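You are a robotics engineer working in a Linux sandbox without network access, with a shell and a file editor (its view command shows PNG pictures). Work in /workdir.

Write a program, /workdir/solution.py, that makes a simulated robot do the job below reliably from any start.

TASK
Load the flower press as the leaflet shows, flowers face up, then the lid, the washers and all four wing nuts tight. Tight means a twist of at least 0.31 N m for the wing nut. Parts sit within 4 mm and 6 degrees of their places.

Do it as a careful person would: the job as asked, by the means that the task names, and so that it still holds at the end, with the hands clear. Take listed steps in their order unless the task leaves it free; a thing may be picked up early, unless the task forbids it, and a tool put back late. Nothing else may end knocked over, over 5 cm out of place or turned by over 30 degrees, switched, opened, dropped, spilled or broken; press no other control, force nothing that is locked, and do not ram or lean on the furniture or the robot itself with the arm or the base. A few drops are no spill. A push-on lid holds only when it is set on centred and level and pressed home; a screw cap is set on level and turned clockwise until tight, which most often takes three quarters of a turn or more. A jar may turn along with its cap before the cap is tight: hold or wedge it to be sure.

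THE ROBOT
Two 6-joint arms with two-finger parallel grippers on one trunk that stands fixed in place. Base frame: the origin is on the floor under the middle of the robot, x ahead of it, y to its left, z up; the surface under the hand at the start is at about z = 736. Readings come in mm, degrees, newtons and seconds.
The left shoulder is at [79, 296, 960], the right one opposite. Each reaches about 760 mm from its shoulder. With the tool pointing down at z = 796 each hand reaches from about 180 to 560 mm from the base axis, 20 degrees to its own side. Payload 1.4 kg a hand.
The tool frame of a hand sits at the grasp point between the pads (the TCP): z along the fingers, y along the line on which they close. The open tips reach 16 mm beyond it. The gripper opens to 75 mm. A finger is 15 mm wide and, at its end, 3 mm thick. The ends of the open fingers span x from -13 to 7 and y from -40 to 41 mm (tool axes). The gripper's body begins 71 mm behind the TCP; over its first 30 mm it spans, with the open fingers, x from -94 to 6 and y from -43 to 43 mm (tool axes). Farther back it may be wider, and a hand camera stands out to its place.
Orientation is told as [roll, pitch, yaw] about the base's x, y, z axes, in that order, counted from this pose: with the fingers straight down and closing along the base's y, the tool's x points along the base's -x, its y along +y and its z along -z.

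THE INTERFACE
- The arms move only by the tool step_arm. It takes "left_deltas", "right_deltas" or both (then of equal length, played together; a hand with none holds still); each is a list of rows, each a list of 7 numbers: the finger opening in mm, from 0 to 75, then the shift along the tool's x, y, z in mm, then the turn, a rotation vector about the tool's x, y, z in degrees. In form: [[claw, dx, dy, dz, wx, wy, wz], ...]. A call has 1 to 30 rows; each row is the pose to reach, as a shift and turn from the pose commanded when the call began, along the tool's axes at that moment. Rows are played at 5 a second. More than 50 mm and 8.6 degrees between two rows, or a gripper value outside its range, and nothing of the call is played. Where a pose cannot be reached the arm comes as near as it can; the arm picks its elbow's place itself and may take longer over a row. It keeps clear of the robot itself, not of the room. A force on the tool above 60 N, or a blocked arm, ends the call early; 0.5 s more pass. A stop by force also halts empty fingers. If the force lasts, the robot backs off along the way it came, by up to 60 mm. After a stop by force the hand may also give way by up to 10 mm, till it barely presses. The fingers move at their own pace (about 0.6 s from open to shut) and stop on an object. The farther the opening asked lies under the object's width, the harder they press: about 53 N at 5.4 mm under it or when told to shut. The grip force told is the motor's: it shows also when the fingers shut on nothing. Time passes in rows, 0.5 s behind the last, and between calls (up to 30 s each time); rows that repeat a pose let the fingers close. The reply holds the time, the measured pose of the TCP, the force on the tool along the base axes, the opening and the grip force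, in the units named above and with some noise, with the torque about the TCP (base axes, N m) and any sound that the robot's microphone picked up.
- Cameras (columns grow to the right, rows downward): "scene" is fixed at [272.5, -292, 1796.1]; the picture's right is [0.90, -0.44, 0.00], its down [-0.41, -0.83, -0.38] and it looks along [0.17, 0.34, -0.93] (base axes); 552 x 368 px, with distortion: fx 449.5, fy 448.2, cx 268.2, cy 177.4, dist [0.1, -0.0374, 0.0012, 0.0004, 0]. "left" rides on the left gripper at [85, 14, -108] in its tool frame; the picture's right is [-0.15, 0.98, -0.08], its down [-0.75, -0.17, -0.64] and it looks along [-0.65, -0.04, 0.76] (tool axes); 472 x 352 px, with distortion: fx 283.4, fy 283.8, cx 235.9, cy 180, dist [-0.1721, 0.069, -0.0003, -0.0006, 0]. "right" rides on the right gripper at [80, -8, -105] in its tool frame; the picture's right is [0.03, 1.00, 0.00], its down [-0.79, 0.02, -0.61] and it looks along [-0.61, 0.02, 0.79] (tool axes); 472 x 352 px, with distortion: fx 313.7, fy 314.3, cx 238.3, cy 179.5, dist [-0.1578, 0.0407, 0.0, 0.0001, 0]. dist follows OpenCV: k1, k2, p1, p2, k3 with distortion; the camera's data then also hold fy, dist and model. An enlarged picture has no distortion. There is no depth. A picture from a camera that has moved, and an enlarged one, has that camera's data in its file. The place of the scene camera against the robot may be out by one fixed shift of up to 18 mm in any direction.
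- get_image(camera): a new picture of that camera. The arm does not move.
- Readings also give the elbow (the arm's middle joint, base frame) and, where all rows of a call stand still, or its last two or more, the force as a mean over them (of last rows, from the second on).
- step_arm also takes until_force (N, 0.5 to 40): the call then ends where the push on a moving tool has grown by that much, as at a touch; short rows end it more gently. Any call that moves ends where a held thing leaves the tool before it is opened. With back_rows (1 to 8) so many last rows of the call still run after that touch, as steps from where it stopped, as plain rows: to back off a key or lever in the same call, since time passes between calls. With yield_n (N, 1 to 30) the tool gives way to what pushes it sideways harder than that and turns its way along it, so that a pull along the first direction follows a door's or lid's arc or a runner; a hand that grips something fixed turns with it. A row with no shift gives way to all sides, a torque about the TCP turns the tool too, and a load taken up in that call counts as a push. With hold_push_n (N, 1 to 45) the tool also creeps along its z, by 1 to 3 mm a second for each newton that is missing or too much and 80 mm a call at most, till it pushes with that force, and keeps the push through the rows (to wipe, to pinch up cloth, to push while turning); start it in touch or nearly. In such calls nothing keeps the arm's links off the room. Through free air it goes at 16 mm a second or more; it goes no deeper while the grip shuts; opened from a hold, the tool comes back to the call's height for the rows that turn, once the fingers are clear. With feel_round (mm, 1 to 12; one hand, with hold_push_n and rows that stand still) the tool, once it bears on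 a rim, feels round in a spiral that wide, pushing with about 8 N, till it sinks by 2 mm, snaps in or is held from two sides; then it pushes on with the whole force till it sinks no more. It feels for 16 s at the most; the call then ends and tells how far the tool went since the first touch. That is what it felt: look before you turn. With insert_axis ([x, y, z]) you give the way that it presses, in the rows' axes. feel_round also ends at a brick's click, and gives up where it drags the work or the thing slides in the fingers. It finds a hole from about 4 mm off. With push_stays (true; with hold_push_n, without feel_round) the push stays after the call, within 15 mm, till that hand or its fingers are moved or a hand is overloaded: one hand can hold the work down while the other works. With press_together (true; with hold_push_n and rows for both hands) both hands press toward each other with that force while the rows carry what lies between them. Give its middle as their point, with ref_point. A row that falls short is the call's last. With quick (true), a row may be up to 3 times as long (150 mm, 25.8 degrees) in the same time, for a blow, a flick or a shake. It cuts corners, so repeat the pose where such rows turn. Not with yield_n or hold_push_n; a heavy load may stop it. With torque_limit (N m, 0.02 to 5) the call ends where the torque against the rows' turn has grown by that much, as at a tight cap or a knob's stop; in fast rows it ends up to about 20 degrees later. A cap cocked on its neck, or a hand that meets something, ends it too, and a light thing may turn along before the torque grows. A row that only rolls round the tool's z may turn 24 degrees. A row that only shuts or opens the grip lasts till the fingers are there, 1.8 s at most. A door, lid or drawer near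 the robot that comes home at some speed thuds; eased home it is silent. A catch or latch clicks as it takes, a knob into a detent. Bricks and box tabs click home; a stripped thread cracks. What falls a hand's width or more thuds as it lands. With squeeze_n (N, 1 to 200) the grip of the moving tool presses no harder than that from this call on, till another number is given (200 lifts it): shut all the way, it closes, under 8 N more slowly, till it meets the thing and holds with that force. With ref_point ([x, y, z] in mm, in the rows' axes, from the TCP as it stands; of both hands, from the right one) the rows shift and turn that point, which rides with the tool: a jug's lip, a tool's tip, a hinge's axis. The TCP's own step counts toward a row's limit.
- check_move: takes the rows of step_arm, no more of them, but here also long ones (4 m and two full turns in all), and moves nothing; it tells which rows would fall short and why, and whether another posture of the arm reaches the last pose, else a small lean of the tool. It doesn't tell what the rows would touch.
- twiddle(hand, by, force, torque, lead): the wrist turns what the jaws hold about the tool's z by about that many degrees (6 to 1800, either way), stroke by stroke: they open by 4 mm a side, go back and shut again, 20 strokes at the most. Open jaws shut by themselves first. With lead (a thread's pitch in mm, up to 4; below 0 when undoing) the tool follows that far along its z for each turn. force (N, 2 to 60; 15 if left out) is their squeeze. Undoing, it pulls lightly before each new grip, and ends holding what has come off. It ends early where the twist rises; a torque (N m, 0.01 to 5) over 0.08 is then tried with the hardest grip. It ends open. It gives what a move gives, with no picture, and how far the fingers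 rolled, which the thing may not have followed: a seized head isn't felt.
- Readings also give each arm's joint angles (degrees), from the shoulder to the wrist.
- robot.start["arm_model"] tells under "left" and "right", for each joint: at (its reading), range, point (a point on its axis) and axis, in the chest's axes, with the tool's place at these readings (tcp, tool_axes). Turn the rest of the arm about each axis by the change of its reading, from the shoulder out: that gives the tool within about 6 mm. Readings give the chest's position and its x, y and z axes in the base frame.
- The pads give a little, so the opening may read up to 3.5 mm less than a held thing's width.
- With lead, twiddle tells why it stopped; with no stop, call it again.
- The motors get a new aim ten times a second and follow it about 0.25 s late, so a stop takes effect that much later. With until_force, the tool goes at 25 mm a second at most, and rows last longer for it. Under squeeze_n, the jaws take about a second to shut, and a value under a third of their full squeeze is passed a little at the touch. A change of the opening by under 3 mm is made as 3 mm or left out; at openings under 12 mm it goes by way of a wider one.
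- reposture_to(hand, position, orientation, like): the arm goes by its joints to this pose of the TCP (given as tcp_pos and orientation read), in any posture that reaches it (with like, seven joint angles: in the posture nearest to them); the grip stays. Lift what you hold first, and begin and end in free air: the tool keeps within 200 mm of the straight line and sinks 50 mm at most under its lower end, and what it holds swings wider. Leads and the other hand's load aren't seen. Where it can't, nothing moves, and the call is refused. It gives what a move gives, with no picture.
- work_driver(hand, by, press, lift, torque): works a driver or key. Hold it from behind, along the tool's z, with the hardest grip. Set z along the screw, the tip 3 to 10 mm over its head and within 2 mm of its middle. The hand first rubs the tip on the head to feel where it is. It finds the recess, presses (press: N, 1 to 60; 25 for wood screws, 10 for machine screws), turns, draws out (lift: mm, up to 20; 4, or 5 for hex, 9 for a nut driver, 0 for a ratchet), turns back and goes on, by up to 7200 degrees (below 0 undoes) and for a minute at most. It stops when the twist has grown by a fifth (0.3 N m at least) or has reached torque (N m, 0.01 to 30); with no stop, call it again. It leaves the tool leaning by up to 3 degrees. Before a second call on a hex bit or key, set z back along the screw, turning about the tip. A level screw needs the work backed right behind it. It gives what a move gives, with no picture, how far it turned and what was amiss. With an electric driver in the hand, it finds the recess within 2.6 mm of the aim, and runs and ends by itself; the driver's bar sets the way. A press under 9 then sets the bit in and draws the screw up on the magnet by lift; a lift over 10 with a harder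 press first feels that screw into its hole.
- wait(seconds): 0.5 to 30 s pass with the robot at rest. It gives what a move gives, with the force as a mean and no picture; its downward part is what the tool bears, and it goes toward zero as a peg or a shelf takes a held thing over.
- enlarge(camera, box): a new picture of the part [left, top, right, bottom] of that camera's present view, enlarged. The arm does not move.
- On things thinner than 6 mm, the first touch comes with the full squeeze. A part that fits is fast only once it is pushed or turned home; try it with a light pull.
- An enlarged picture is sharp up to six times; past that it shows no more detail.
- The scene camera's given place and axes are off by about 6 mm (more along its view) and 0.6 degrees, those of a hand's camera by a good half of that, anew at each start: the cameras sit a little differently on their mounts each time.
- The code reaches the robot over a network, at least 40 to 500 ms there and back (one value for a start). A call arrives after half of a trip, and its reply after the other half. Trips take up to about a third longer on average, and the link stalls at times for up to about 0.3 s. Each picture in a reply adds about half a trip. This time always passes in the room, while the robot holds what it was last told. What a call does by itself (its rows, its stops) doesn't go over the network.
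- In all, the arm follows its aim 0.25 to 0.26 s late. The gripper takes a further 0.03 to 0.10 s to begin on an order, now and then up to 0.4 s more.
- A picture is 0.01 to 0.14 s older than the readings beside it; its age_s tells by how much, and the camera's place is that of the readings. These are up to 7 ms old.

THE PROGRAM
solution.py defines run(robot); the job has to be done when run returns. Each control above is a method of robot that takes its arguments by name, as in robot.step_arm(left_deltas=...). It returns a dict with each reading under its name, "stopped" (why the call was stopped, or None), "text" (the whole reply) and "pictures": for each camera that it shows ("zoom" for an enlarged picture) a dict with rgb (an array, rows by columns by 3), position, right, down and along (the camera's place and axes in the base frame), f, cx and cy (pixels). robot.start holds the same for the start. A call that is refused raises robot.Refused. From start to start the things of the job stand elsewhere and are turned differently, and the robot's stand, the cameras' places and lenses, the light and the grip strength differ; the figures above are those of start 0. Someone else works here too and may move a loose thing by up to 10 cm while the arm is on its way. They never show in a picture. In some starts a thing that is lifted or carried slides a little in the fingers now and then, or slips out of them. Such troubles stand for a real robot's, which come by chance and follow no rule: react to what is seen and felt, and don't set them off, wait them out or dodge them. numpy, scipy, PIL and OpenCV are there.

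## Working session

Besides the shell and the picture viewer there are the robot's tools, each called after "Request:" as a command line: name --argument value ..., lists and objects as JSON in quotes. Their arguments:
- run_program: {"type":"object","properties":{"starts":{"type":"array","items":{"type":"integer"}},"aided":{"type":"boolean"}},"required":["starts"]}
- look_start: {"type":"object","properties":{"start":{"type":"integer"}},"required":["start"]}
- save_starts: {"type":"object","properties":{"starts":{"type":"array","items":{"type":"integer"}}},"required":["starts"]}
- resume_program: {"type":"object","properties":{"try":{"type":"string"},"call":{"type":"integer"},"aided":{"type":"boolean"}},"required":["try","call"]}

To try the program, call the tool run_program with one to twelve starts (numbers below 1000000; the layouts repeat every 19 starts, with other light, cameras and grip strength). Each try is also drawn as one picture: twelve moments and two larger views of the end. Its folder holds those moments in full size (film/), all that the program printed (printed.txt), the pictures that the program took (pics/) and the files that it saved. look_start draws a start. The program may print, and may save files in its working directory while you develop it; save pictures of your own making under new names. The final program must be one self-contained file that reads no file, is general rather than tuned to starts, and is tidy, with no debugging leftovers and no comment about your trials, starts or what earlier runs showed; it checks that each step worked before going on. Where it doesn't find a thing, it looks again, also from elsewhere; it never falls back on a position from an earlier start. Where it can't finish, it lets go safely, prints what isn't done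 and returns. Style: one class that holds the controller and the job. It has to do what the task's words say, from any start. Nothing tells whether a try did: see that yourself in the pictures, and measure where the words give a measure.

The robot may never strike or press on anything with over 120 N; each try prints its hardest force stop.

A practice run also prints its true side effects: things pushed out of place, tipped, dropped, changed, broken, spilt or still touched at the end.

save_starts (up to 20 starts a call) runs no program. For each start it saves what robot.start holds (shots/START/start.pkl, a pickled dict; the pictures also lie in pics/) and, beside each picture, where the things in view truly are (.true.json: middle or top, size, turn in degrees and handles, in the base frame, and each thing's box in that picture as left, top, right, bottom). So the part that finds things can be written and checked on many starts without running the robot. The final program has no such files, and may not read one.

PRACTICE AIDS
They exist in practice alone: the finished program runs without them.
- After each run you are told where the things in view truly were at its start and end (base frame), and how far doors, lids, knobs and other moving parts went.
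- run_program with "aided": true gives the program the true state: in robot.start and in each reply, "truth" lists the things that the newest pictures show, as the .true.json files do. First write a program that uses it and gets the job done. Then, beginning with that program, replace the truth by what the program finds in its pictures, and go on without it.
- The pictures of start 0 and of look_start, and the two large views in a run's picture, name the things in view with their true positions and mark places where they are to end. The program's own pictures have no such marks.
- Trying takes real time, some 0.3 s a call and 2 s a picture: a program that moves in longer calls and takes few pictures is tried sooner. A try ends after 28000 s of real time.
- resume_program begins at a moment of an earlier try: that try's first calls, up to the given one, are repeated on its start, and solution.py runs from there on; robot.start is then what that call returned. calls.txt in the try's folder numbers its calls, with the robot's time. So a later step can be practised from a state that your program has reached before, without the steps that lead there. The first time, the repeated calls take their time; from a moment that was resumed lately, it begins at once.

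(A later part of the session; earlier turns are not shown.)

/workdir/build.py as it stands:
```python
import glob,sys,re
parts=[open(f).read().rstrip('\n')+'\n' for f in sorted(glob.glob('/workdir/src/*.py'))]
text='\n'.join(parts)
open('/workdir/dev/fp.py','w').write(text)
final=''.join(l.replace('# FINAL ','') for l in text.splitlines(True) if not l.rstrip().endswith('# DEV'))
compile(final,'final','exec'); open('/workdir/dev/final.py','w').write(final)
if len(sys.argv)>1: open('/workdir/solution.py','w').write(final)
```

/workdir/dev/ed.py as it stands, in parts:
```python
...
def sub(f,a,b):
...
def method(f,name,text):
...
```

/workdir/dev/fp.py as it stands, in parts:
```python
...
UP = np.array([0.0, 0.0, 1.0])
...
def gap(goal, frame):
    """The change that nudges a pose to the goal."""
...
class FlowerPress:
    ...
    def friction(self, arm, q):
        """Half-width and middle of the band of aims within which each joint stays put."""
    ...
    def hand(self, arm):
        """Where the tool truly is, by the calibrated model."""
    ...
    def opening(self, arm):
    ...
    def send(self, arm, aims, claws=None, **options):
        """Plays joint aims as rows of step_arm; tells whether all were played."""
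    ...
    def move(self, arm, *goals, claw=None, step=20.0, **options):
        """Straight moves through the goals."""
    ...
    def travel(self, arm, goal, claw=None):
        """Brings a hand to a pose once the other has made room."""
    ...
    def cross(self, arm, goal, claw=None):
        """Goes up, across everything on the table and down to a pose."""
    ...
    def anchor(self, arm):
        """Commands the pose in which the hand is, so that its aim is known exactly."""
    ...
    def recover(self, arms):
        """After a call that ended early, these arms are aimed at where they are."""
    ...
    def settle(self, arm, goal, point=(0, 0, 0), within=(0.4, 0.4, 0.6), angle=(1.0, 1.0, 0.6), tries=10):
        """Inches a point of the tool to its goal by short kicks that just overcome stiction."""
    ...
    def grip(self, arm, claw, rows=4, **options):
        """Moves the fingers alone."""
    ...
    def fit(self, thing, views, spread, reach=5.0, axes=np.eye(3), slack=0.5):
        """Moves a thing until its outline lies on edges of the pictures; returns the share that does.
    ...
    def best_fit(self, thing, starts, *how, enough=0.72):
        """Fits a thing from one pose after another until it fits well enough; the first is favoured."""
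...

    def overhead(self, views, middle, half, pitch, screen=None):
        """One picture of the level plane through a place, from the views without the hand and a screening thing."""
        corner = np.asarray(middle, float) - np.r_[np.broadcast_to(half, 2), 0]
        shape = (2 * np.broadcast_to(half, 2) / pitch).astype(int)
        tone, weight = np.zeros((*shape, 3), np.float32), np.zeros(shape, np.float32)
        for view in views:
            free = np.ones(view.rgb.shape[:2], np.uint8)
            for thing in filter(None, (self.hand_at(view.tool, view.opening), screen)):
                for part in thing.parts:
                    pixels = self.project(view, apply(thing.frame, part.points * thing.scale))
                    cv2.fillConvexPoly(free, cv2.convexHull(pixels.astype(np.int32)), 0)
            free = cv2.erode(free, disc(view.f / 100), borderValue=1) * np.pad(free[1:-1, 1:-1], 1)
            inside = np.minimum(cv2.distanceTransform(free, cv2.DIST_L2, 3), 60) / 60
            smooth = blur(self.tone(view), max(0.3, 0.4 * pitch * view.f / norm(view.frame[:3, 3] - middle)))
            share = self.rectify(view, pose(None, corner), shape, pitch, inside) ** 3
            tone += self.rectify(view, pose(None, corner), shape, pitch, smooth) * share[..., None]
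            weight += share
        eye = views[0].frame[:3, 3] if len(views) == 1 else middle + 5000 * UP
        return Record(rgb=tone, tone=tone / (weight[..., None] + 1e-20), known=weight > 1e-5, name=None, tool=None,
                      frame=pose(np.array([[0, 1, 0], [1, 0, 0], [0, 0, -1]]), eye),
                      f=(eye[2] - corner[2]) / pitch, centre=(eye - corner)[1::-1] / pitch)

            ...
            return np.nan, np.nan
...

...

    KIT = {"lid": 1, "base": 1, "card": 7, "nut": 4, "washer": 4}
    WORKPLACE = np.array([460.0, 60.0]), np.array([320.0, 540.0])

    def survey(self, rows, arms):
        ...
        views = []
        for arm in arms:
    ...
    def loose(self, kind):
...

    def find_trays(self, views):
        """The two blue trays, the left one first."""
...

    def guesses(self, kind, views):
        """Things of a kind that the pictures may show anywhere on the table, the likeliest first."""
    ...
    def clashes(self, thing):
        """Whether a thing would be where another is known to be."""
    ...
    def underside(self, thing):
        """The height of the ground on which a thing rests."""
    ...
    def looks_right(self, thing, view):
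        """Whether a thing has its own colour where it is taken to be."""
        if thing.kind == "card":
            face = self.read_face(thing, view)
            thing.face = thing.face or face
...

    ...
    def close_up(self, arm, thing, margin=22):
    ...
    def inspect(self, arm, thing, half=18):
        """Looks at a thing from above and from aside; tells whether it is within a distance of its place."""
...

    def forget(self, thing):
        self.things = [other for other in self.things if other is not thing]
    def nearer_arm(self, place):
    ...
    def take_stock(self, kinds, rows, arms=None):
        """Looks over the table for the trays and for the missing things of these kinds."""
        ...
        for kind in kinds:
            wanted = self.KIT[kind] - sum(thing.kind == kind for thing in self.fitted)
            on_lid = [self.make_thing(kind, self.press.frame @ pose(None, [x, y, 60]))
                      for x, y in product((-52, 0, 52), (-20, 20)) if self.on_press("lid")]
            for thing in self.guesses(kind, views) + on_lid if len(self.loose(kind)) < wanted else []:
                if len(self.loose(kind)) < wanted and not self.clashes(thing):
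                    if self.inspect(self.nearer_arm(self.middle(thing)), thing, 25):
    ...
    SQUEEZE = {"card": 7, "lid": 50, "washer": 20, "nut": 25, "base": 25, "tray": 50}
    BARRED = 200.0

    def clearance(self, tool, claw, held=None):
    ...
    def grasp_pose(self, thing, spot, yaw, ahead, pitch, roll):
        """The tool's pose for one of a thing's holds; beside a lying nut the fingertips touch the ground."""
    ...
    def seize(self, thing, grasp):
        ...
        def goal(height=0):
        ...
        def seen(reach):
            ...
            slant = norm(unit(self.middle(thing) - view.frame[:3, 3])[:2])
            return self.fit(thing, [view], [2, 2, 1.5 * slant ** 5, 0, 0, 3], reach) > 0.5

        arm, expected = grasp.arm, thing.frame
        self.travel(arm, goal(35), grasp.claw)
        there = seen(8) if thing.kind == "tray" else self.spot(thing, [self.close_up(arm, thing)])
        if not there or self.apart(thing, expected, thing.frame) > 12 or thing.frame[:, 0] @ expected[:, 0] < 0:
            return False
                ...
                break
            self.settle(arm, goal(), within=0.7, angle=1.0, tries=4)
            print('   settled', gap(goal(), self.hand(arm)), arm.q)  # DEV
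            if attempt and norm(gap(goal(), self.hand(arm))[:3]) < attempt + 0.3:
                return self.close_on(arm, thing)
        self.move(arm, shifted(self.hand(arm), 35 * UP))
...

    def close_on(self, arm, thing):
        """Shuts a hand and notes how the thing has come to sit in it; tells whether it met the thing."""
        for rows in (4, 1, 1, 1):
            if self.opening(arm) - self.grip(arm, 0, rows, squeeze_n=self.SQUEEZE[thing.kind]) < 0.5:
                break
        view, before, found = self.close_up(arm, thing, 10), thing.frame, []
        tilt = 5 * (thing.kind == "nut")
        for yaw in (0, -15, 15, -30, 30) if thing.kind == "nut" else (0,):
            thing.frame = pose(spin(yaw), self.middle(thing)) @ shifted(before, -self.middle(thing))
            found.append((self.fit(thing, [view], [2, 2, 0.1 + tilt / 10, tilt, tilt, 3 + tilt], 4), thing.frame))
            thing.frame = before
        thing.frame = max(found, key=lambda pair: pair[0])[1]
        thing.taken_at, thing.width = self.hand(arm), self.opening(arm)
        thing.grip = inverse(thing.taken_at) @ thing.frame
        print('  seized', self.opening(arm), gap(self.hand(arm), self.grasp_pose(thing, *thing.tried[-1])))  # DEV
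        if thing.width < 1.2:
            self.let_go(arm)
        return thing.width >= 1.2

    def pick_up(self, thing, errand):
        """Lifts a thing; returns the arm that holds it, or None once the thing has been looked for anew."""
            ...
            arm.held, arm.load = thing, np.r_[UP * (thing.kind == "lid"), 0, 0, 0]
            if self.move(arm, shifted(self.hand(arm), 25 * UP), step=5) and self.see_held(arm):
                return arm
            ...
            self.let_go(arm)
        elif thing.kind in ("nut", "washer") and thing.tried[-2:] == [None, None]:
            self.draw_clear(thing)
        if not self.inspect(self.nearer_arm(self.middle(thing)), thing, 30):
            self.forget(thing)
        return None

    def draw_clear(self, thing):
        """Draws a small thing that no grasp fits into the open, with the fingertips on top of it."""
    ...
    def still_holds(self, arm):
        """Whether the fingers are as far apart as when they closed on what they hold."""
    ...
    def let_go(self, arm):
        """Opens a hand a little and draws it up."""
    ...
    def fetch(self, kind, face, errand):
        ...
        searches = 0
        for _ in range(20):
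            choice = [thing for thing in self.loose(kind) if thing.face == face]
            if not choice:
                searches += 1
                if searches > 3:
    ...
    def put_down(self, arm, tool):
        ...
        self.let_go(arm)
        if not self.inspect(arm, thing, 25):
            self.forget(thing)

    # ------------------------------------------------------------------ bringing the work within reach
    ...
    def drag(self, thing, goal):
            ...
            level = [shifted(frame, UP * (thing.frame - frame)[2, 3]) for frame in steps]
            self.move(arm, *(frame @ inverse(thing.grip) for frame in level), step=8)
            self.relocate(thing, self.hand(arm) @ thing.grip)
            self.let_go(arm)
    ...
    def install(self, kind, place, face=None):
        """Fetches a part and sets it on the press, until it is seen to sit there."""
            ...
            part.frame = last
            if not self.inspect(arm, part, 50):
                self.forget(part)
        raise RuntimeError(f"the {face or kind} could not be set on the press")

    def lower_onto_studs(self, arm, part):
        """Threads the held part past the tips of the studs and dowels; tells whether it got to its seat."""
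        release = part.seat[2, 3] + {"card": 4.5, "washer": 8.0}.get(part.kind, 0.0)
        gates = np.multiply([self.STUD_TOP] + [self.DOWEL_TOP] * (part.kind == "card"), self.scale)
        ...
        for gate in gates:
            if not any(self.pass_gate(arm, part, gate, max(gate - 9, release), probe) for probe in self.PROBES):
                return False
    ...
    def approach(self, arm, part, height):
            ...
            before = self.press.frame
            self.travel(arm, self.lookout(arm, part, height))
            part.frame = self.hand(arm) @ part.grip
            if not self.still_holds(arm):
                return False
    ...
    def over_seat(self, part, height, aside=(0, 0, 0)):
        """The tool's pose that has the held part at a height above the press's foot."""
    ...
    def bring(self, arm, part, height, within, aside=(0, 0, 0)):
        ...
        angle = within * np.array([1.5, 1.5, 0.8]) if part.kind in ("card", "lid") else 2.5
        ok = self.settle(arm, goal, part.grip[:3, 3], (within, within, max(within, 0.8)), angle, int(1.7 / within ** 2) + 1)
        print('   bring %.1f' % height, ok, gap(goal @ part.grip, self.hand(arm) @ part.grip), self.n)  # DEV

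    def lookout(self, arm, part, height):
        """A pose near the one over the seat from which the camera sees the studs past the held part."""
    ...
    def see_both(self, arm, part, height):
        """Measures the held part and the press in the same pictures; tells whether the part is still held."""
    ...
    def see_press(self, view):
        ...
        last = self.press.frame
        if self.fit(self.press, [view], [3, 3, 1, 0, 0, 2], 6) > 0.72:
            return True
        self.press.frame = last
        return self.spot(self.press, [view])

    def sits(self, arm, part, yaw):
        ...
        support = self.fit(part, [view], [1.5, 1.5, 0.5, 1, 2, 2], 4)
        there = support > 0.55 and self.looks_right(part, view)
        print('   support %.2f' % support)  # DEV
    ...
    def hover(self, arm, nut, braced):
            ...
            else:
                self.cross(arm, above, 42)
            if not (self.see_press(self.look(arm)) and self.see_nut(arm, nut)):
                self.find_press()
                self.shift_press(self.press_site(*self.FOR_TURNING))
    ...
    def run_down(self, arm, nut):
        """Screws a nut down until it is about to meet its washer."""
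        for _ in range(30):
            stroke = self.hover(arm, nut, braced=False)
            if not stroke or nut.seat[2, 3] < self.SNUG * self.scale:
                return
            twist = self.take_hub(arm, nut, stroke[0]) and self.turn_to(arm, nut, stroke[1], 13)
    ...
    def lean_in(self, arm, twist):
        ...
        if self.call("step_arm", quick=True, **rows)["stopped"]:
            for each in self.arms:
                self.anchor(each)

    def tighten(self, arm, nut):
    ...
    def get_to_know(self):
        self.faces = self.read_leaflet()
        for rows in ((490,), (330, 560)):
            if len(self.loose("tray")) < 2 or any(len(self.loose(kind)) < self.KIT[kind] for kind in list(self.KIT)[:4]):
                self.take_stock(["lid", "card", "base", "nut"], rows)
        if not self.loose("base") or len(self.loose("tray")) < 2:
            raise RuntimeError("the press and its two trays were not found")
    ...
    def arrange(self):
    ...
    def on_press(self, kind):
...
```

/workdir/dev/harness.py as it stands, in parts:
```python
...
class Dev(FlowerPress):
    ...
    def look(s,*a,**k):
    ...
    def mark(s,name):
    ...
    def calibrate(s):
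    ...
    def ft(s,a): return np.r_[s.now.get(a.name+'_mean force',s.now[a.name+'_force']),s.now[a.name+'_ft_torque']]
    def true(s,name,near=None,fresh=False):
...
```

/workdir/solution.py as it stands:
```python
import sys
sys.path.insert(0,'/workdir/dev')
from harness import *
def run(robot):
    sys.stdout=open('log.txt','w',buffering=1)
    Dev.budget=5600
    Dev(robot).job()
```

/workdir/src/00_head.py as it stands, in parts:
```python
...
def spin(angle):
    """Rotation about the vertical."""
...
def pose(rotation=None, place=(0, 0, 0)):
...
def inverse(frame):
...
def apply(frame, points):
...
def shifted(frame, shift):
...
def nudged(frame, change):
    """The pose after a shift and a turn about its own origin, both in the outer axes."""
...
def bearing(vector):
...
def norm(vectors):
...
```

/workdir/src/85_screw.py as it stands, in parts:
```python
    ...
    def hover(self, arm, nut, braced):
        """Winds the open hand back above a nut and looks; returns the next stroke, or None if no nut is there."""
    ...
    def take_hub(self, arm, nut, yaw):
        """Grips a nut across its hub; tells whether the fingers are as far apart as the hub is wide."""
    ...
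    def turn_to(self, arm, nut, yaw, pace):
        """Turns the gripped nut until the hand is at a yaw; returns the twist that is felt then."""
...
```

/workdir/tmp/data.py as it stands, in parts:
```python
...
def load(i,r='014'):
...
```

```bash
cd /workdir && cat dev/ed.py && cat tmp/a7.py | head -40 && cat tmp/t2.py && cat dev/mock.py
```

```text
import os; os.chdir('/workdir')
def sub(f,a,b):
    import glob
    f=glob.glob(f'src/{f}*.py')[0] if not f.endswith('.py') else f
    t=open(f).read(); assert a in t,(f,a); open(f,'w').write(t.replace(a,b))
def method(f,name,text):
    "replace method by text"
    import glob,re
    f=glob.glob(f'src/{f}*.py')[0]; t=open(f).read()
    m=re.search(r'(    @\w+\n)*    def %s\('%name,t); e=re.search(r'\n\n    (def|@|# --)',t[m.end():])
    open(f,'w').write(t[:m.start()]+(text.strip('\n')+'\n\n' if text else '')+(t[m.end()+e.start()+2:] if e else ''))
import sys,re; sys.path.insert(0,'/workdir/dev')
from harness import *
for run in sorted(glob.glob('runs/02[89]_start*')):
    run=run[5:]; txt=open(f'runs/{run}/log.txt').read(); V=views(run); out=[]
    for m in re.finditer(r'sits True \[(.*?)\]\nCK (?:spacer|daisy|fern|pansy|lid) (\d+)',txt):
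        n=int(m[2]); v=V[n-1]; off=np.array(m[1].split(),float)
        B=[t for t in v.truth+V[n-2].truth if 'base' in t['name']][0]
        C=max([t for t in v.truth if any(k in t['name'] for k in('spacer','blotter','lid')) and norm(np.array(t['centre'][:2])-B['centre'][:2])<20],key=lambda t:t['centre'][2])
        R=spin(B['yaw']); d=R.T@(np.array(C['centre'])-B['centre']); o=R.T@off[:3]; w=R.T@off[3:]
        out.append('%4.1f/%4.1f z%4.1f p%4.1f t%d'%(d[0],o[0],o[2],w[1],C['tilt']))
    print(run[-7:],' |'.join(out[3:]))
import sys; sys.path.insert(0,'/workdir/dev')
from mock import *
s=offline(sys.argv[1],int(sys.argv[2])); Dev.budget=1e9
for t in s.fitted+s.things: t.rests=[(0,0)]
Z={id(n):62.0 for n in s.on_press('nut')}
class M(Mock):
    def nut(m,a):
        T=s.hand(a); p=apply(T,(0,0,16))
        for n in s.on_press('nut'):
            c=apply(s.press.frame,n.seat[:3,3])
            if norm((c-p)[:2])<6 and p[2]<c[2]+9 and m.claw[a.name]<10: return n
    def width(m,a): return 12.4 if m.nut(a) else m.claw[a.name]
    def twist(m,a):
        n=m.nut(a)
        if not n: return 0.05
        z=Z[id(n)]; return 0.06+max(0,59.65-z)*0.486+max(0,58.7-z)*360*0.03
    def moved(m,a,T0,T1):
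        n=m.nut(a)
        if n: Z[id(n)]+=gap(T1,T0)[5]/360
s.robot=M(s)
s.look=lambda *a,**k:None; s.see_press=lambda v:True; s.mark=lambda n:print('MARK',n,s.n,s.now['time_s'])
def see_nut(arm,nut):
    nut.seat[2,3]=Z[id(nut)]*s.scale; nut.frame=s.press.frame@nut.seat; print('see',Z[id(nut)]); return True
s.see_nut=see_nut
site=s.press_site(*s.FOR_TURNING)
if abs(wrap(bearing(site[:,0])-bearing(s.press.frame[:,0])))>90: site=site@pose(spin(180))
s.press.frame=site; print(site[:3,3],bearing(site[:,0]))
s.fasten(); s.withdraw()
# clearances
tr=s.robot.trace; last={}
worst=[]
for n,name,T,c,q in tr:
    last[name]=(T,c)
    if len(last)==2:
        (A,ca),(B,cb)=last['left'],last['right']
        pa,pb=apply(A,s.hand_points(ca)),apply(B,s.hand_points(cb))
        d=norm(pa[:,None]-pb[None]).min()
        worst.append((d,n))
print('hands',sorted(worst)[:3])
cl=[(s.distance(s.press,apply(T,s.hand_points(c))),n,name) for n,name,T,c,q in tr]
print('press',sorted(cl)[:5], sorted(set((round(c[0]),c[1],c[2]) for c in cl if c[0]<1))[:20])
from harness import *
class Mock:
    class Refused(Exception): pass
    def __init__(m,s): m.s=s; m.aim={a.name:a.aim for a in s.arms}; m.q={a.name:a.q.copy() for a in s.arms}; m.t=s.now['time_s']; m.claw={a.name:a.claw for a in s.arms}; m.rows=0; m.trace=[]
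    def reply(m):
        s=m.s; r=dict(s.now); r['stopped']=None; r['text']=''; r['time_s']=m.t; r.pop('truth',None)
        for a in s.arms:
            q=m.q[a.name]; T=s.chain(a,q)[0]; j=np.zeros(7); j[JOINTS]=q
            r[a.name+'_joint angles']=j.round(1).tolist(); r[a.name+'_tcp_pos']=T[:3,3].round(1).tolist()
            r[a.name+'_orientation']=Rotation.from_matrix(T[:3,:3]@DOWN).as_euler('xyz',degrees=True).round(1).tolist()
            r[a.name+'_opening']=m.width(a); r[a.name+'_ft_torque']=[0,0,m.twist(a)]
        return r
    def width(m,a): return m.claw[a.name]
    def twist(m,a): return 0.05
    def moved(m,a,T0,T1): pass
    def step_arm(m,quick=False,**k):
        s=m.s
        for a in s.arms:
            rows=k.get(a.name+'_deltas')
            if not rows: continue
            assert 1<=len(rows)<=30
            R=np.array(rows); assert np.isfinite(R).all(); D=np.diff(np.vstack([np.zeros(7),R]),axis=0)
            base=m.aim[a.name]
            for r in rows:
                new=base@pose(rot(r[4:]),r[1:4]); g=gap(new,m.aim[a.name]); f=3 if quick else 1
                assert norm(g[:3])<=50*f and norm(g[3:])<=8.6*f,(g,quick)
                m.aim[a.name]=new; m.claw[a.name]=r[0]
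                qa=s.joints_for(a,new)[0]; q=m.q[a.name]; w,mid=s.friction(a,q)
                q1=np.clip(q,qa-mid-w,qa-mid+w); m.q[a.name]=q1
                H=lambda q:a.foot@s.chain(a,q+s.sag(a,q)+a.offset)[0]
                m.moved(a,H(q),H(q1)); m.trace.append((s.n,a.name,H(q1),m.width(a),q1))
            n=len(rows)
        m.t+=0.2*n+0.5+0.3; m.rows+=n
        return m.reply()
    def wait(m,seconds): m.t+=seconds; return m.reply()
    def reposture_to(m,hand,**k):
        a=getattr(m.s,hand); m.aim[hand]=m.s.chain(a,m.q[hand])[0]; return m.reply()
```

```bash
cd /workdir && cat src/52_leaflet.py; sed -n 1,210p src/40_calibrate.py
```

```text
    # ------------------------------------------------------------------ the leaflet

    CELL = np.array([86.0, 79.0])

    def read_leaflet(self):
        """The faces of the cards from the bottom of the stack up."""
        for (arm, y), distance in product(((self.left, 100), (self.right, 0)), (520, 560)):
            self.peer(arm, np.array([830, y, self.table + 135]), distance, 0, 54)
            likeness, sheet = self.find_leaflet(self.look(arm))
            self.peer(arm, np.array([830, y, self.table + 215]), distance, 0, 54)
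            cells = [sheet @ pose(None, [*self.CELL * divmod(step - 1, 5), 0]) for step in (3, 5, 7)]
            corners = [(*self.CELL * corner, 0) for corner in product((0, 1), repeat=2)]
            pink, yellow = np.array([self.read_cell(self.look(arm, apply(cell, corners)), cell) for cell in cells]).T
            lead = min(np.diff(np.sort(pink))[-1], np.diff(np.sort(yellow))[-1])
            print('leaflet', likeness, pink, yellow)  # DEV
            if likeness > 0.55 and lead > 0.07 and pink.argmax() != yellow.argmax():
                flowers = [{pink.argmax(): "daisy", yellow.argmax(): "pansy"}.get(k, "fern") for k in range(3)]
                return ["spacer"] + [face for flower in flowers for face in (flower, "spacer")]
        raise RuntimeError("the leaflet could not be read")

    def find_leaflet(self, view):
        """How well the leaflet's brown drawings are matched, and the pose of its first cell's corner."""
        pitch = 3.0
        pattern = np.zeros((self.CELL * [3, 5] / pitch).astype(int), np.float32)
        drawings = [(self.CELL * divmod(k, 5) + [56, 40], [19, 28], 0.4) for k in range(11)]
        for middle, half, depth in drawings + [([217, 158], [28, 40], 1), ([218, 315], [34, 56], 1)]:
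            pattern[tuple(slice(int((m - h) / pitch), int((m + h) / pitch)) for m, h in zip(middle, half))] = depth
        warmth = self.tone(view) @ np.float32([1, -1, 0]) + 0.25
        found = []
        for x, yaw in product(range(600, 860, 20), range(-20, 21, 5)):
            turn = spin(yaw) @ rot([0, 120, 0]) @ np.diag([1, -1, -1])
            plane = pose(turn, [x, 50, self.table]) @ pose(None, [-330, -420, 0])
            flat = self.rectify(view, plane, (120, 280), pitch, warmth)
            _, score, _, (column, row) = cv2.minMaxLoc(cv2.matchTemplate(flat, pattern, cv2.TM_CCOEFF_NORMED))
            found.append((score, plane @ pose(None, [row * pitch, column * pitch, 0])))
        return max(found, key=lambda pair: pair[0])

    def read_cell(self, view, cell):
        """How pink the pinkest and how yellow the yellowest patch in a cell's drawing is."""
        points = apply(cell, list(product(range(25, 60), range(5, 75), [0])))
        seen = self.in_sight(view, points)
        if seen.mean() < 0.7:
            return np.nan, np.nan
        tone = self.sample(blur(self.tone(view), 2), self.project(view, points[seen]))
        red, blue, _ = (tone - np.median(tone[tone[:, 2] >= np.percentile(tone[:, 2], 75)], axis=0)).T
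        return np.percentile(red + blue, 94), np.percentile(-blue - 0.5 * red, 94)
    # ------------------------------------------------------------------ calibration

    # x, distance from the middle, height of the tool, yaw inward, pitch, roll
    TOUR = [(230, 300, 200, 0, -12, 0), (290, 230, 190, 25, -12, 0), (320, 170, 170, 55, -12, 8),
            (280, 120, 150, 90, -5, -10), (310, 70, 150, 115, -15, 10), (290, 10, 130, 135, 0, -8),
            (320, 110, 100, 85, -15, -12), (260, 30, 110, 55, 5, 15), (220, 130, 90, 15, -20, -10),
            (280, 100, 140, -20, -15, 12), (290, 170, 100, -55, 0, -12), (260, 220, 150, -80, -20, 10),
            (330, 260, 120, -100, -10, -12), (260, 330, 90, -50, -25, 0), (250, 310, 110, 0, -5, 15),
            (320, 350, 100, 50, -15, -15), (430, 330, 130, 85, -5, 12), (380, 220, 170, 100, 0, 0)]
    FINGER_MARK = np.array([6.6, 1.4, 12.2])
    MAP_CORNER = np.array([110.0, -520.0])
    MAP_SHAPE = (520, 1160)

    def calibrate(self):
        """Finds the arms' true geometry, the cameras' mounts and the table's height.

        Both hands photograph the table from many postures; its grain has to agree in all pictures.
        """
        views, marks = [], []
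        for arm in self.arms:
            self.anchor(arm)
            self.park(arm)
        for arm in self.arms:
            for number, (x, y, height, yaw, pitch, roll) in enumerate(self.TOUR):
                place = [x, y * arm.side, self.table + height]
                self.swing(arm, self.aimed(place, -yaw * arm.side, pitch, roll * arm.side), claw=75)
                views.append(self.look(arm))
                if number in (6, 8, 11):
                    for side in (-1, 1):
                        mark = (self.FINGER_MARK + [0, self.opening(arm) / 2, 0]) * [1, side, 1]
                        view = self.look(arm, apply(self.hand(arm), self.around(mark, 16)))
                        marks.append((view, mark))
            self.park(arm)
        self.fit_arms(views, marks)
        self.learn_table_tone(views + [self.look()])

    def learn_table_tone(self, views):
        """Notes the colour in which each camera shows the bare table."""
        spots = np.array(list(product(range(180, 340, 8), range(-380, 500, 8), [self.table])))
        for name in self.lenses:
            tones = np.vstack([self.sample(self.tone(view), self.project(view, spots[self.in_sight(view, spots)]))
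                               for view in views if view.name == name])
            tones = tones[(tones[:, 2] > 4.5) & (tones[:, 2] < 5.4)]
            if len(tones):
                self.table_tone[name] = np.median(tones, axis=0)

    def find_fingertip(self, view, mark):
        """Direction in the camera's axes to the end of a dark finger before a light ground."""
        grey = blur(view.rgb.astype(np.float32).mean(2), 1.0)
        level = cv2.threshold(grey.astype(np.uint8), 0, 1, cv2.THRESH_OTSU)[0]
        along = unit(np.diff(self.project(view, apply(view.tool, [mark, mark + [1, 0, 0.5]])), axis=0))[0]
        scale = view.f / 150
        for _ in range(2):
            labels = ndimage.label(grey < level)[0]
            if not labels[-1].any():
                return None
            finger = np.argwhere(labels == np.bincount(labels[-1])[1:].argmax() + 1)[:, ::-1]
            end = finger[finger @ along > (finger @ along).max() - scale].mean(0)
            patch = cv2.getRectSubPix(grey, (int(10 * scale),) * 2, tuple(end))
            dark, light = np.percentile(patch, [8, 70])
            level = (dark + light) / 2
        if light < dark + 25 or norm(end - self.project(view, apply(view.tool, mark))) > 14 * scale:
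            return None
        return (end - view.centre) / view.f

    def grain(self, view, coarse):
        """The table's grain and paint specks as seen from above, and where the table shows."""
        plane = pose(None, [*self.MAP_CORNER, self.table])
        flat = self.rectify(view, plane, self.MAP_SHAPE, 1.0).astype(np.float32)
        rows, columns = np.ogrid[:flat.shape[0], :flat.shape[1]]
        under = view.frame[:2, 3] - self.MAP_CORNER
        tone = np.log(flat + 10)
        light, warmth = tone.mean(2), blur(tone[..., 0] - tone[..., 2], 1.5)
        bare = (np.hypot(rows - under[0], columns - under[1]) < 360) & (flat[..., 2] < 250) & (light > 4.2)
        likely = bare & (light > 4.8) & (warmth > -0.05)
        if likely.sum() < 500:
            return np.zeros_like(flat, np.float16), np.zeros_like(bare)
        bare &= np.abs(warmth - np.median(warmth[likely])) < 0.22
        bare &= (np.abs(blur(light, 1) - blur(light, 3)) < 0.06) & (light > np.median(light[likely]) - 0.7)
        bare = cv2.erode(bare.astype(np.float32), np.ones((9, 9)))

        def band(image, fine, broad):
            sharp, soft = (blur(image * bare, sigma) / (blur(bare, sigma) + 1e-4) for sigma in (fine, broad))
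            return (sharp - soft) * bare

        layers = [np.clip(band(light, *((1.2, 3.5) if coarse else (0.7, 2.5))), -0.03, 0.03),
                  2.0 * band(tone[..., 0] - tone[..., 1], 1.2 + coarse, 5 + 3 * coarse),
                  1.5 * band(tone[..., 2] - tone[..., 1], 1.2 + coarse, 5 + 3 * coarse)]
        return np.dstack(layers).astype(np.float16), bare > 0

    def match_grain(self, views, reach):
        """Pairs of rays from two pictures to the same spot of the table, with their weights."""
        half = 26 if reach > 15 else 20
        grains = [self.grain(view, reach > 15) for view in views]
        wide = half + reach
        pairs = []
        for row, column in product(*(range(wide, size - wide, 28) for size in self.MAP_SHAPE)):
            def cut(image, size):
                return image[row - size:row + size, column - size:column + size].astype(np.float32)

            spot = np.r_[self.MAP_CORNER + [row, column], self.table]
            seen = [k for k, (_, bare) in enumerate(grains) if cut(bare, half).mean() > 0.75]
            nearest = min(seen, key=lambda k: norm(views[k].frame[:3, 3] - spot), default=None)
            for place, second in enumerate(seen):
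                for first in {nearest, seen[place // 2], seen[place - 1]} - {second}:
                    found = self.best_shift(cut(grains[second][0], wide), cut(grains[first][0], half))
                    if found:
                        ends = [(first, spot), (second, spot + np.r_[found[0], 0])]
                        pairs.append((first, second, *(apply(inverse(views[k].frame), end) for k, end in ends),
                                      found[1]))
        return [np.array(column) for column in zip(*pairs)]

    @staticmethod
    def best_shift(image, patch):
        """Where a patch lies from an image's middle, and how sharply, as a weight matrix."""
        score = cv2.matchTemplate(image, patch, cv2.TM_CCORR_NORMED)
        peak = np.array(np.unravel_index(score.argmax(), score.shape))
        if score.max() < 0.5 or peak.min() == 0 or peak.max() == len(score) - 1:
            return None
        top = score[peak[0] - 1:peak[0] + 2, peak[1] - 1:peak[1] + 2].astype(float)
        skew = (top[0, 0] + top[2, 2] - top[0, 2] - top[2, 0]) / 4
        bend = -np.array([[top[:, 1] @ [1, -2, 1], skew], [skew, top[1] @ [1, -2, 1]]])
        sharpness, axes = np.linalg.eigh(bend)
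        if sharpness[0] < 1e-3:
            return None
        rest = np.linalg.solve(bend, [top[2, 1] - top[0, 1], top[1, 2] - top[1, 0]]) / 2
        weight = np.sqrt(np.minimum(sharpness ** 1.5 * 60 / (1.02 - top[1, 1]), 60))
        return np.clip(rest, -1.5, 1.5) + peak - len(score) // 2, (axes * weight).T

    def fit_arms(self, views, marks):
        """Bundle adjustment of both arms' errors, with the grain matched ever more closely."""
        tips = [(view.name, mark, self.find_fingertip(view, mark)) for view, mark in marks]
        tips = [tip for tip in tips if tip[2] is not None]
        per_arm = [1.2, 0.8, 0.8, 2, 2, 2.5] + [1.5] * 3 + [0.5, 1] + [5, 5, 7] + [0.6] * 3
        spread = np.r_[per_arm, per_arm, 10, np.tile([0.1, 0.04, 0.04, 0.06, 0.05, 0.05], len(views))]
        errors = np.zeros(len(spread))
        guess = self.table
        for reach in (0, 28, 20, 8, 3):
            pairs = self.match_grain(views, reach) if reach else []
            for step in range(10):
                slope = self.place_views(views, errors, guess)
                normal, pull = np.diag(spread ** -2), errors / spread ** 2
                for rows, miss in self.tip_misses(tips, len(errors), max(3.0, 60 / 2 ** step)):
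                    normal, pull = normal + rows.T @ rows, pull + rows.T @ miss
                if pairs:
                    rows, miss = self.grain_misses(views, pairs, max(1.5, 2 * reach / 1.7 ** step))
                    normal, pull = normal + slope.T @ (rows.T @ rows @ slope), pull + slope.T @ (rows.T @ miss)
                errors -= np.linalg.solve(normal, pull)
            self.place_views(views, errors, guess)
            if pairs: print(reach, len(pairs[0]), np.percentile(np.abs(miss), [50, 90]), self.table)  # DEV
        print(errors[:17], errors[17:34], len(tips), np.sqrt(np.diag(np.linalg.inv(normal)))[17:35], sep='\n')  # DEV

    def place_views(self, views, errors, guess):
        """Applies the arms' errors; returns how they move each camera and the table."""
        self.table = guess + errors[34]
        slope = np.zeros((6 * len(views) + 1, len(errors)))
        slope[-1, 34] = 1
        for arm, first in zip(self.arms, (0, 17)):
            own = errors[first:first + 17]
            base = arm.shoulder - 60 * UP
            arm.offset = own[:6].copy()
            arm.foot = pose(rot([*own[9:11], 0]), base + own[6:9]) @ pose(None, -base)
            arm.mount = arm.told_mount @ pose(rot(own[14:]), own[11:14])
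            for k, view in enumerate(views):
                if view.name == arm.name:
                    rows, loose = slope[6 * k:6 * k + 6], slice(35 + 6 * k, 41 + 6 * k)
                    tool, axes, points = self.chain(arm, view.angles + arm.offset + errors[loose])
                    view.tool = arm.foot @ tool
                    view.frame = view.tool @ arm.mount
                    rows[:, loose] = self.jacobian(axes, points, view.frame[:3, 3])
                    rows[:, first:first + 17] = np.c_[
                        rows[:, loose], np.eye(6, 3), self.jacobian(np.eye(2, 3), base, view.frame[:3, 3]),
                        np.kron(np.eye(2), view.frame[:3, :3])]
        return slope

    def tip_misses(self, tips, count, limit):
        """How far each fingertip is seen from where the camera's mount puts it, with slopes."""
        for name, mark, seen in tips:
            first = 11 if name == "left" else 28
            point = apply(inverse(getattr(self, name).mount), mark)
            miss = (point[:2] - seen * point[2]) / 0.25
            rows = np.zeros((2, count))
            rows[:, first:first + 6] = np.c_[np.eye(2), -seen] @ np.c_[
                -np.eye(3), -np.radians(np.cross(np.eye(3), point)).T] / 0.25
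            weight = (1 + miss @ miss / limit ** 2) ** -0.5
            yield rows * weight, miss * weight

    def grain_misses(self, views, pairs, limit):
        """How far apart the paired rays meet the table, with slopes by camera pose and table height."""
        frames = np.array([view.frame for view in views])
        heights = frames[:, 2, 3] - self.table
        sums = heights[pairs[0]] + heights[pairs[1]]
        misses, slopes = 0, []
        for index, ray, sign in ((pairs[0], pairs[2], 1), (pairs[1], pairs[3], -1)):
            ray = np.einsum("nij,nj->ni", frames[index, :3, :3], ray)
            ray *= -heights[index, None] / ray[:, 2:]
            slide = np.concatenate([np.broadcast_to(np.eye(2), (len(ray), 2, 2)),
                                    -ray[:, :2, None] / ray[:, 2:, None]], 2)
            swing = np.radians(np.stack([np.cross(axis, ray) for axis in np.eye(3)], 2))
            slopes.append(sign * pairs[4] @ np.concatenate([slide, slide @ swing], 2))
            misses = misses + sign * np.einsum("nij,nj->ni", pairs[4], frames[index, :2, 3] + ray[:, :2])
        slopes = np.concatenate(slopes, 2)
        slopes[..., [2, 8]] -= (misses / sums[:, None])[..., None]
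        slopes = np.concatenate([slopes, -slopes[..., 2:3] - slopes[..., 8:9]], 2)
        weight = (1 + (misses ** 2).sum(1, keepdims=True) / limit ** 2) ** -0.5
        columns = np.c_[6 * pairs[0][:, None] + np.arange(6), 6 * pairs[1][:, None] + np.arange(6),
                        np.full(len(misses), 6 * len(views))]
        rows = sparse.csr_matrix(((slopes * weight[..., None]).ravel(), np.repeat(columns, 2, 0).ravel(),
                                  13 * np.arange(2 * len(misses) + 1)))
        return rows, (misses * weight).ravel()
```

```bash
cd /workdir && cat > tmp/e30.py <<'EOF'
import sys; sys.path.insert(0,'/workdir/dev')
from ed import *
# 1-3
sub('60','''    BARRED = 200.0
''','''    WIDTHS = {"card": (43, 55), "lid": (19, 27), "washer": (13.5, 19), "nut": (1.2, 34), "base": (1.5, 68),
              "tray": (1.5, 7)}
    BARRED = 200.0
''')
sub('60','''            return self.fit(thing, [view], [2, 2, 1.5 * slant ** 5, 0, 0, 3], reach) > 0.5
''','''            return self.best_fit(thing, self.nearby(thing), [view], [2, 2, 1.5 * slant ** 5, 0, 0, 3], reach) > 0.5
''')
sub('60','''        self.travel(arm, goal(35), grasp.claw)
''','''        self.travel(arm, goal(35), grasp.claw)
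        self.anchor(arm)
''')
sub('50','''    def overhead(self''','''    @staticmethod
    def nearby(thing):
        """A thing's pose, and poses a little to each side of it."""
        return [shifted(thing.frame, (x, y, 0)) for x, y in ((0, 0), (2.5, 0), (-2.5, 0), (0, 2.5), (0, -2.5))]

    def overhead(self''')
method('60','close_on','''
    def close_on(self, arm, thing):
        """Shuts a hand and notes how the thing has come to sit in it; tells whether it met the thing."""
        for rows in (4, 1, 1, 1):
            if self.opening(arm) - self.grip(arm, 0, rows, squeeze_n=self.SQUEEZE[thing.kind]) < 0.5:
                break
        middle, starts, tilt = self.middle(thing), self.nearby(thing), 5 * (thing.kind == "nut")
        if tilt:
            starts = [pose(spin(yaw), middle) @ shifted(thing.frame, -middle) for yaw in (0, -15, 15, -30, 30)]
        spread = [2, 2, 0.1 + tilt / 10, tilt, tilt, 3 + tilt]
        self.best_fit(thing, starts, [self.close_up(arm, thing, 10)], spread, 4, enough=0.85)
        thing.taken_at, thing.width = self.hand(arm), self.opening(arm)
        thing.grip = thing.first_grip = inverse(thing.taken_at) @ thing.frame
        print('  seized', self.opening(arm), gap(self.hand(arm), self.grasp_pose(thing, *thing.tried[-1])))  # DEV
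        least, most = self.WIDTHS[thing.kind]
        if least <= thing.width <= most:
            return True
        self.let_go(arm)
        return False
''')
method('60','see_held','''
    def see_held(self, arm, views=None):
        """Measures how a thing sits in the fingers; tells whether it is still there, about as it was taken."""
        thing, tool = arm.held, self.hand(arm)
        thing.frame = tool @ thing.grip
        if not self.still_holds(arm):
            return False
        views = views or [self.close_up(arm, thing, 12)]
        starts = [tool @ nudged(thing.grip, np.array([x, 0, 0, 0, pitch, 0]))
                  for pitch, x in product((0, -10, 10), (0, -2.5, 2.5, -5, 5))]
        support = self.best_fit(thing, starts, views, (2.5, 1, 2.5, 1.5, 3, 2), 4, tool)
        print('   held %.2f %d' % (support, self.tries), gap(inverse(tool) @ thing.frame, thing.grip), self.opening(arm))  # DEV
        if support > 0.55:
            thing.grip = inverse(tool) @ thing.frame
        return support > 0.55 and norm(gap(thing.grip, thing.first_grip)[3:5]) < 25
''')
# 4
sub('60','''        elif thing.kind in ("nut", "washer") and thing.tried[-2:] == [None, None]:
            self.draw_clear(thing)
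        if not self.inspect(self.nearer_arm(self.middle(thing)), thing, 30):
            self.forget(thing)
        return None
''','''        if self.find_again(thing, 30) and thing.kind in ("nut", "washer"):
            stubborn = len(thing.tried) % 3 == 0 and self.underside(thing) < self.table + 8
            if stubborn or thing.tried[-2:] == [None, None]:
                self.draw_clear(thing)
                self.find_again(thing, 30)
        return None
''')
sub('55','''    def forget(self, thing):''','''    def find_again(self, thing, half, arm=None):
        """Tells whether a loose thing is within a distance of its last place, and forgets it otherwise."""
        there = self.inspect(arm or self.nearer_arm(self.middle(thing)), thing, half)
        if not there:
            self.forget(thing)
        return there

    def forget(self, thing):''')
sub('60','''        if not self.inspect(arm, thing, 25):
            self.forget(thing)
''','''        self.find_again(thing, 25, arm)
''')
sub('80','''            if not self.inspect(arm, part, 50):
                self.forget(part)
''','''            self.find_again(part, 50, arm)
''')
sub('60','''        for _ in range(20):
            choice = [thing for thing in self.loose(kind) if thing.face == face]
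            if not choice:
''','''        for _ in range(30):
            choice = [thing for thing in self.loose(kind) if thing.face == face]
            if all(len(thing.tried) >= self.DOUBTFUL + 2 * searches for thing in choice):
''')
sub('55','''    WORKPLACE =''','''    DOUBTFUL = 4
    WORKPLACE =''')
sub('55','''            wanted = self.KIT[kind] - sum(thing.kind == kind for thing in self.fitted)
''','')
sub('55','''            for thing in self.guesses(kind, views) + on_lid if len(self.loose(kind)) < wanted else []:
                if len(self.loose(kind)) < wanted and not self.clashes(thing):''','''            for thing in self.guesses(kind, views) + on_lid if self.lacks(kind) else []:
                if self.lacks(kind) and not self.clashes(thing):''')
sub('55','''    def find_trays(self''','''    def lacks(self, kind):
        """Whether a part of a kind is unaccounted for; one that escaped many grasps may not be what it seems."""
        sure = [thing for thing in self.loose(kind) if len(thing.tried) < self.DOUBTFUL]
        return len(sure) + len(self.on_press(kind)) < self.KIT[kind]

    def find_trays(self''')
sub('90','''        for rows in ((490,), (330, 560)):
            if len(self.loose("tray")) < 2 or any(len(self.loose(kind)) < self.KIT[kind] for kind in list(self.KIT)[:4]):
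                self.take_stock(["lid", "card", "base", "nut"], rows)
''','''        kinds = ["lid", "card", "base", "nut"]
        for rows in ((490,), (330, 560)):
            if len(self.loose("tray")) < 2 or any(map(self.lacks, kinds)):
                self.take_stock(kinds, rows)
''')
# 5
sub('60','''        if thing.kind == "card":
            return [((0, 0, low)''','''        if thing.kind == "card" and thing.frame[2, 3] > self.table + 17:
            return [((0, 0, 1), yaw, -13, 5, 0, 68, 0) for yaw in (0, 180)]
        if thing.kind == "card":
            return [((0, 0, low)''')
sub('80','"washer": 8.0}','"washer": 5.5}')
sub('80','''            self.travel(arm, self.lookout(arm, part, height))
''','''            self.travel(arm, self.lookout(arm, part, height))
            self.anchor(arm)
''')
method('80','pass_gate','''
    def line_up(self, arm, part, gate, aside):
        """Brings the held part just above tips of a height; returns how far off it stays, or None if it is lost."""
        off, damping = np.zeros(6), 0.0
        for _ in range(5):
            if not self.still_holds(arm):
                return None
            self.bring(arm, part, gate + 2, 0.4, aside - damping * np.r_[off[:2], 0])
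            if not self.see_both(arm, part, gate):
                return None
            before, off = off, gap(self.over_seat(part, gate + 2, aside) @ part.grip, part.frame)
            damping = 0.4 * (off[:2] @ before[:2] < 0)
            print('   off', off)  # DEV
            if norm(off[:2]) + abs(off[5]) * (part.kind in ("card", "lid")) < (0.9 if part.kind == "card" else 0.6):
                break
        return np.r_[off[:2], 0]

    def pass_gate(self, arm, part, gate, below, probe):
        """Lines the held part up over tips of a height and lowers it; tells whether it went past them."""
        aside = spin(bearing(self.hand(arm)[:, 0])) @ np.r_[probe, 0]
        off = self.line_up(arm, part, gate, aside)
        if off is None:
            return False
        aside -= off / 2
        self.bring(arm, part, max(gate - 1.5, below), 0.55, aside)
        self.bring(arm, part, below, 1.5, aside)
        if part.kind == "lid" and (self.hand(arm) - self.over_seat(part, below))[2, 3] > 5:
            spiral = [aside + spin(45 * k)[:, 0] * (1 + k / 10) for k in range(25)]
            self.move(arm, *(self.over_seat(part, below, shift) for shift in spiral + [aside]))
            print('   stirred', gap(self.over_seat(part, below), self.hand(arm)))  # DEV
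        if not self.see_both(arm, part, gate):
            return False
        corners = apply(inverse(self.press.frame) @ part.frame, part.parts[0].points * [1, 1, 0] * part.scale)
        height = corners[:, 2].max() if part.kind == "card" else corners[:, 2].mean()
        centred = norm(corners.mean(0)[:2] - part.seat[:2, 3]) < 2
        print('  gate %.1f %.1f' % (height - gate, below - gate), gap(inverse(self.press.frame) @ part.frame, part.seat), self.ft(arm), self.n)  # DEV
        if height < gate - 4 or (centred and height < below + 2.5):
            return True
        self.bring(arm, part, gate + 4, 2, aside)
        return False
''')
sub('80','''        if self.fit(self.press, [view], [3, 3, 1, 0, 0, 2], 6) > 0.72:
            return True
''','''        if self.fit(self.press, [view], [3, 3, 1, 0, 0, 2], 6) > 0.72:
            self.press.frame[2, 3] = np.clip(self.press.frame[2, 3], self.table - 2, self.table + 2)
            return True
''')
sub('80','there = support > 0.55 and','there = support > 0.66 and')
sub('80','''        ok = self.settle(''','''        self.settle(''')
sub('80','''% height, ok, gap''','''% height, gap''')
# 6
sub('70','''            self.move(arm, *(frame @ inverse(thing.grip) for frame in level), step=8)
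''','''            tools = [frame @ inverse(thing.grip) for frame in level]
            self.move(arm, *tools, step=8)
            for _ in range(3):
                short = gap(tools[-1], self.hand(arm))[:2]
                print('  dragged', gap(tools[-1], self.hand(arm)))  # DEV
                if norm(short) > 8 and self.opening(arm) > thing.width / 2:
                    arm.load[:2] += np.clip(0.15 * short, -5, 5)
                    self.move(arm, tools[-1], step=8)
            arm.load = np.zeros(6)
''')
sub('85','''            for each in self.arms:
                self.anchor(each)
''','''            self.recover(self.arms)
''')
sub('85','''                self.cross(arm, above, 42)
''','''                self.cross(arm, above, 42)
                self.anchor(arm)
''')
EOF
python3 tmp/e30.py && python3 build.py && grep -h '   stud ' runs/029_*/log.txt | awk '{print $NF}' | python3 -c "
import sys,numpy as np; a=np.array([float(x) for x in sys.stdin]); print(np.percentile(a,[0,1,5,25,50,75,95,99,100]))"; grep -h '^measure' runs/029_*/log.txt | head -20
```

```text
[-1.30509241 -1.08663756 -0.8134952  -0.30339593  0.04685137  0.38931357
  1.33936814  3.37442533  4.78146904]
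measure 0.8652315633476385 0.9956313836901678 0.9933250264985037 [336.4    0.73   0.34]
measure 0.8831240216130221 0.9791351003722034 0.9844389989242371 [343.02  -8.41   0.23]
measure 0.8687209079765155 0.9358453821744411 0.9359156094278435 [314.44  -8.05  -0.07]
measure 0.8111142288511148 1.0066129325812203 1.0125989933242046 [328.03  67.85   0.15]
measure 0.7838801055064415 0.9285799929415262 0.9274028139427667 [321.49  38.71  -0.65]
measure 0.7960187143661888 0.9772992171382101 0.9823602847362597 [346.94 -20.25   0.13]
measure 0.7966917497533268 0.9722260001668194 0.9640346557937894 [337.91 -12.6    1.64]
measure 0.848720738868971 0.9520453806232807 0.9541499334714526 [339.52  45.97  -0.28]
measure 0.8314594537005082 0.9247463714888172 0.9257721929858206 [337.75  -2.58   0.23]
measure 0.8126541354121235 0.9621448677533909 0.9553389870190596 [342.5   64.67  -0.16]
measure 0.7712400945777859 1.0189852625010563 1.0241224677634564 [351.33 -14.72  -1.08]
measure 0.7958839162540993 0.9598139065400869 0.9494549120098299 [341.86  -7.67  -0.2 ]
```

```bash
cd /workdir && cp src/85_screw.py tmp/85_braced.py && cat > solution.py <<'EOF'
import sys; sys.path.insert(0,'/workdir/dev')
from harness import *
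class X(Dev):
    def bear(s,arm,force):
        old=arm.load; new=np.r_[-force*UP,0,0,0]; aims=[]
        for share in (1/3,2/3,1,1):
            arm.load=old+(new-old)*share; aims.append(arm.q+s.friction(arm,arm.q)[1])
        h=s.hand(arm); ok=s.send(arm,aims)
        print('   bear',force,ok,gap(s.hand(arm),h),s.ft(arm),s.opening(arm))
    def go(s,F,side):
        s.calibrate()
        s.take_stock(['lid','base','nut'],(490,))
        if s.lacks('base') or len(s.loose('tray'))<2: s.take_stock(['lid','base','nut'],(330,560))
        s.press=s.loose('base')[0]
        s.parts_tray,*_,s.card_tray=sorted(s.loose('tray'),key=lambda t:t.frame[1,3])
        s.arrange(); s.mark('arr')
        arm=s.arms[side]
        stud=max(s.STUDS,key=lambda p:apply(s.press.frame,[*p,0])[1]*arm.side)
        s.install('nut',(*stud,s.STARTED)); nut=s.on_press('nut')[0]
        top=0
        for k in range(20):
            st=s.hover(arm,nut,False)
            if not st or top>0.62: break
            yaw,last=st
            if s.take_hub(arm,nut,yaw):
                s.bear(arm,F); tw=0; extra=0
                while yaw>last and extra<3:
                    yaw=max(last,yaw-(180 if nut.seat[2,3]>60.2*s.scale else np.clip(110*(0.55-tw),8,60)))
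                    tw=s.turn_to(arm,nut,yaw,13); top=max(top,tw); extra+=top>0.62
                    if nut.seat[2,3]<60.2*s.scale:
                        s.look(arm); print('      T',[(t['centre'],t['yaw']) for t in s.true('base',None,True)[:1]+s.true('nut',s.hand(arm)[:3,3],True)[:1]])
                s.bear(arm,0)
            s.grip(arm,42,2)
        s.mark('end')
def run(robot):
    sys.stdout=open('log.txt','w',buffering=1); Dev.budget=1500
    s=X(robot); k=int(abs(s.scene_pose[:3,3].sum()*10))
    F=(12,20,30)[k%3]; print('VARIANT',F,k//3%2)
    try: s.go(F,k//3%2)
    except Exception: traceback.print_exc(file=sys.stdout)
EOF
ls cache | wc -l; python3 - <<'EOF'
import pickle,glob,sys
sys.path.insert(0,'/workdir/dev')
from harness import *
for i in range(19):
    f=f'/workdir/shots/{i}/start.pkl'
    if os.path.exists(f):
        d=pickle.load(open(f,'rb')); p=np.array(d['pictures']['scene']['position']); k=int(abs(p.sum()*10)); print(i,(12,20,30)[k%3],k//3%2,os.path.exists('/workdir/cache/%.0f_%.0f_%.0f.pkl'%tuple(p)))
EOF
```

```text
19
0 12 0 True
1 20 0 True
2 20 0 True
3 12 1 True
4 20 1 True
5 20 1 True
6 30 1 True
7 30 1 True
8 20 1 True
9 12 1 True
10 30 0 True
11 12 0 True
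12 20 1 True
13 30 0 True
14 12 1 True
15 30 0 True
16 20 1 True
17 12 1 True
18 12 0 True
```

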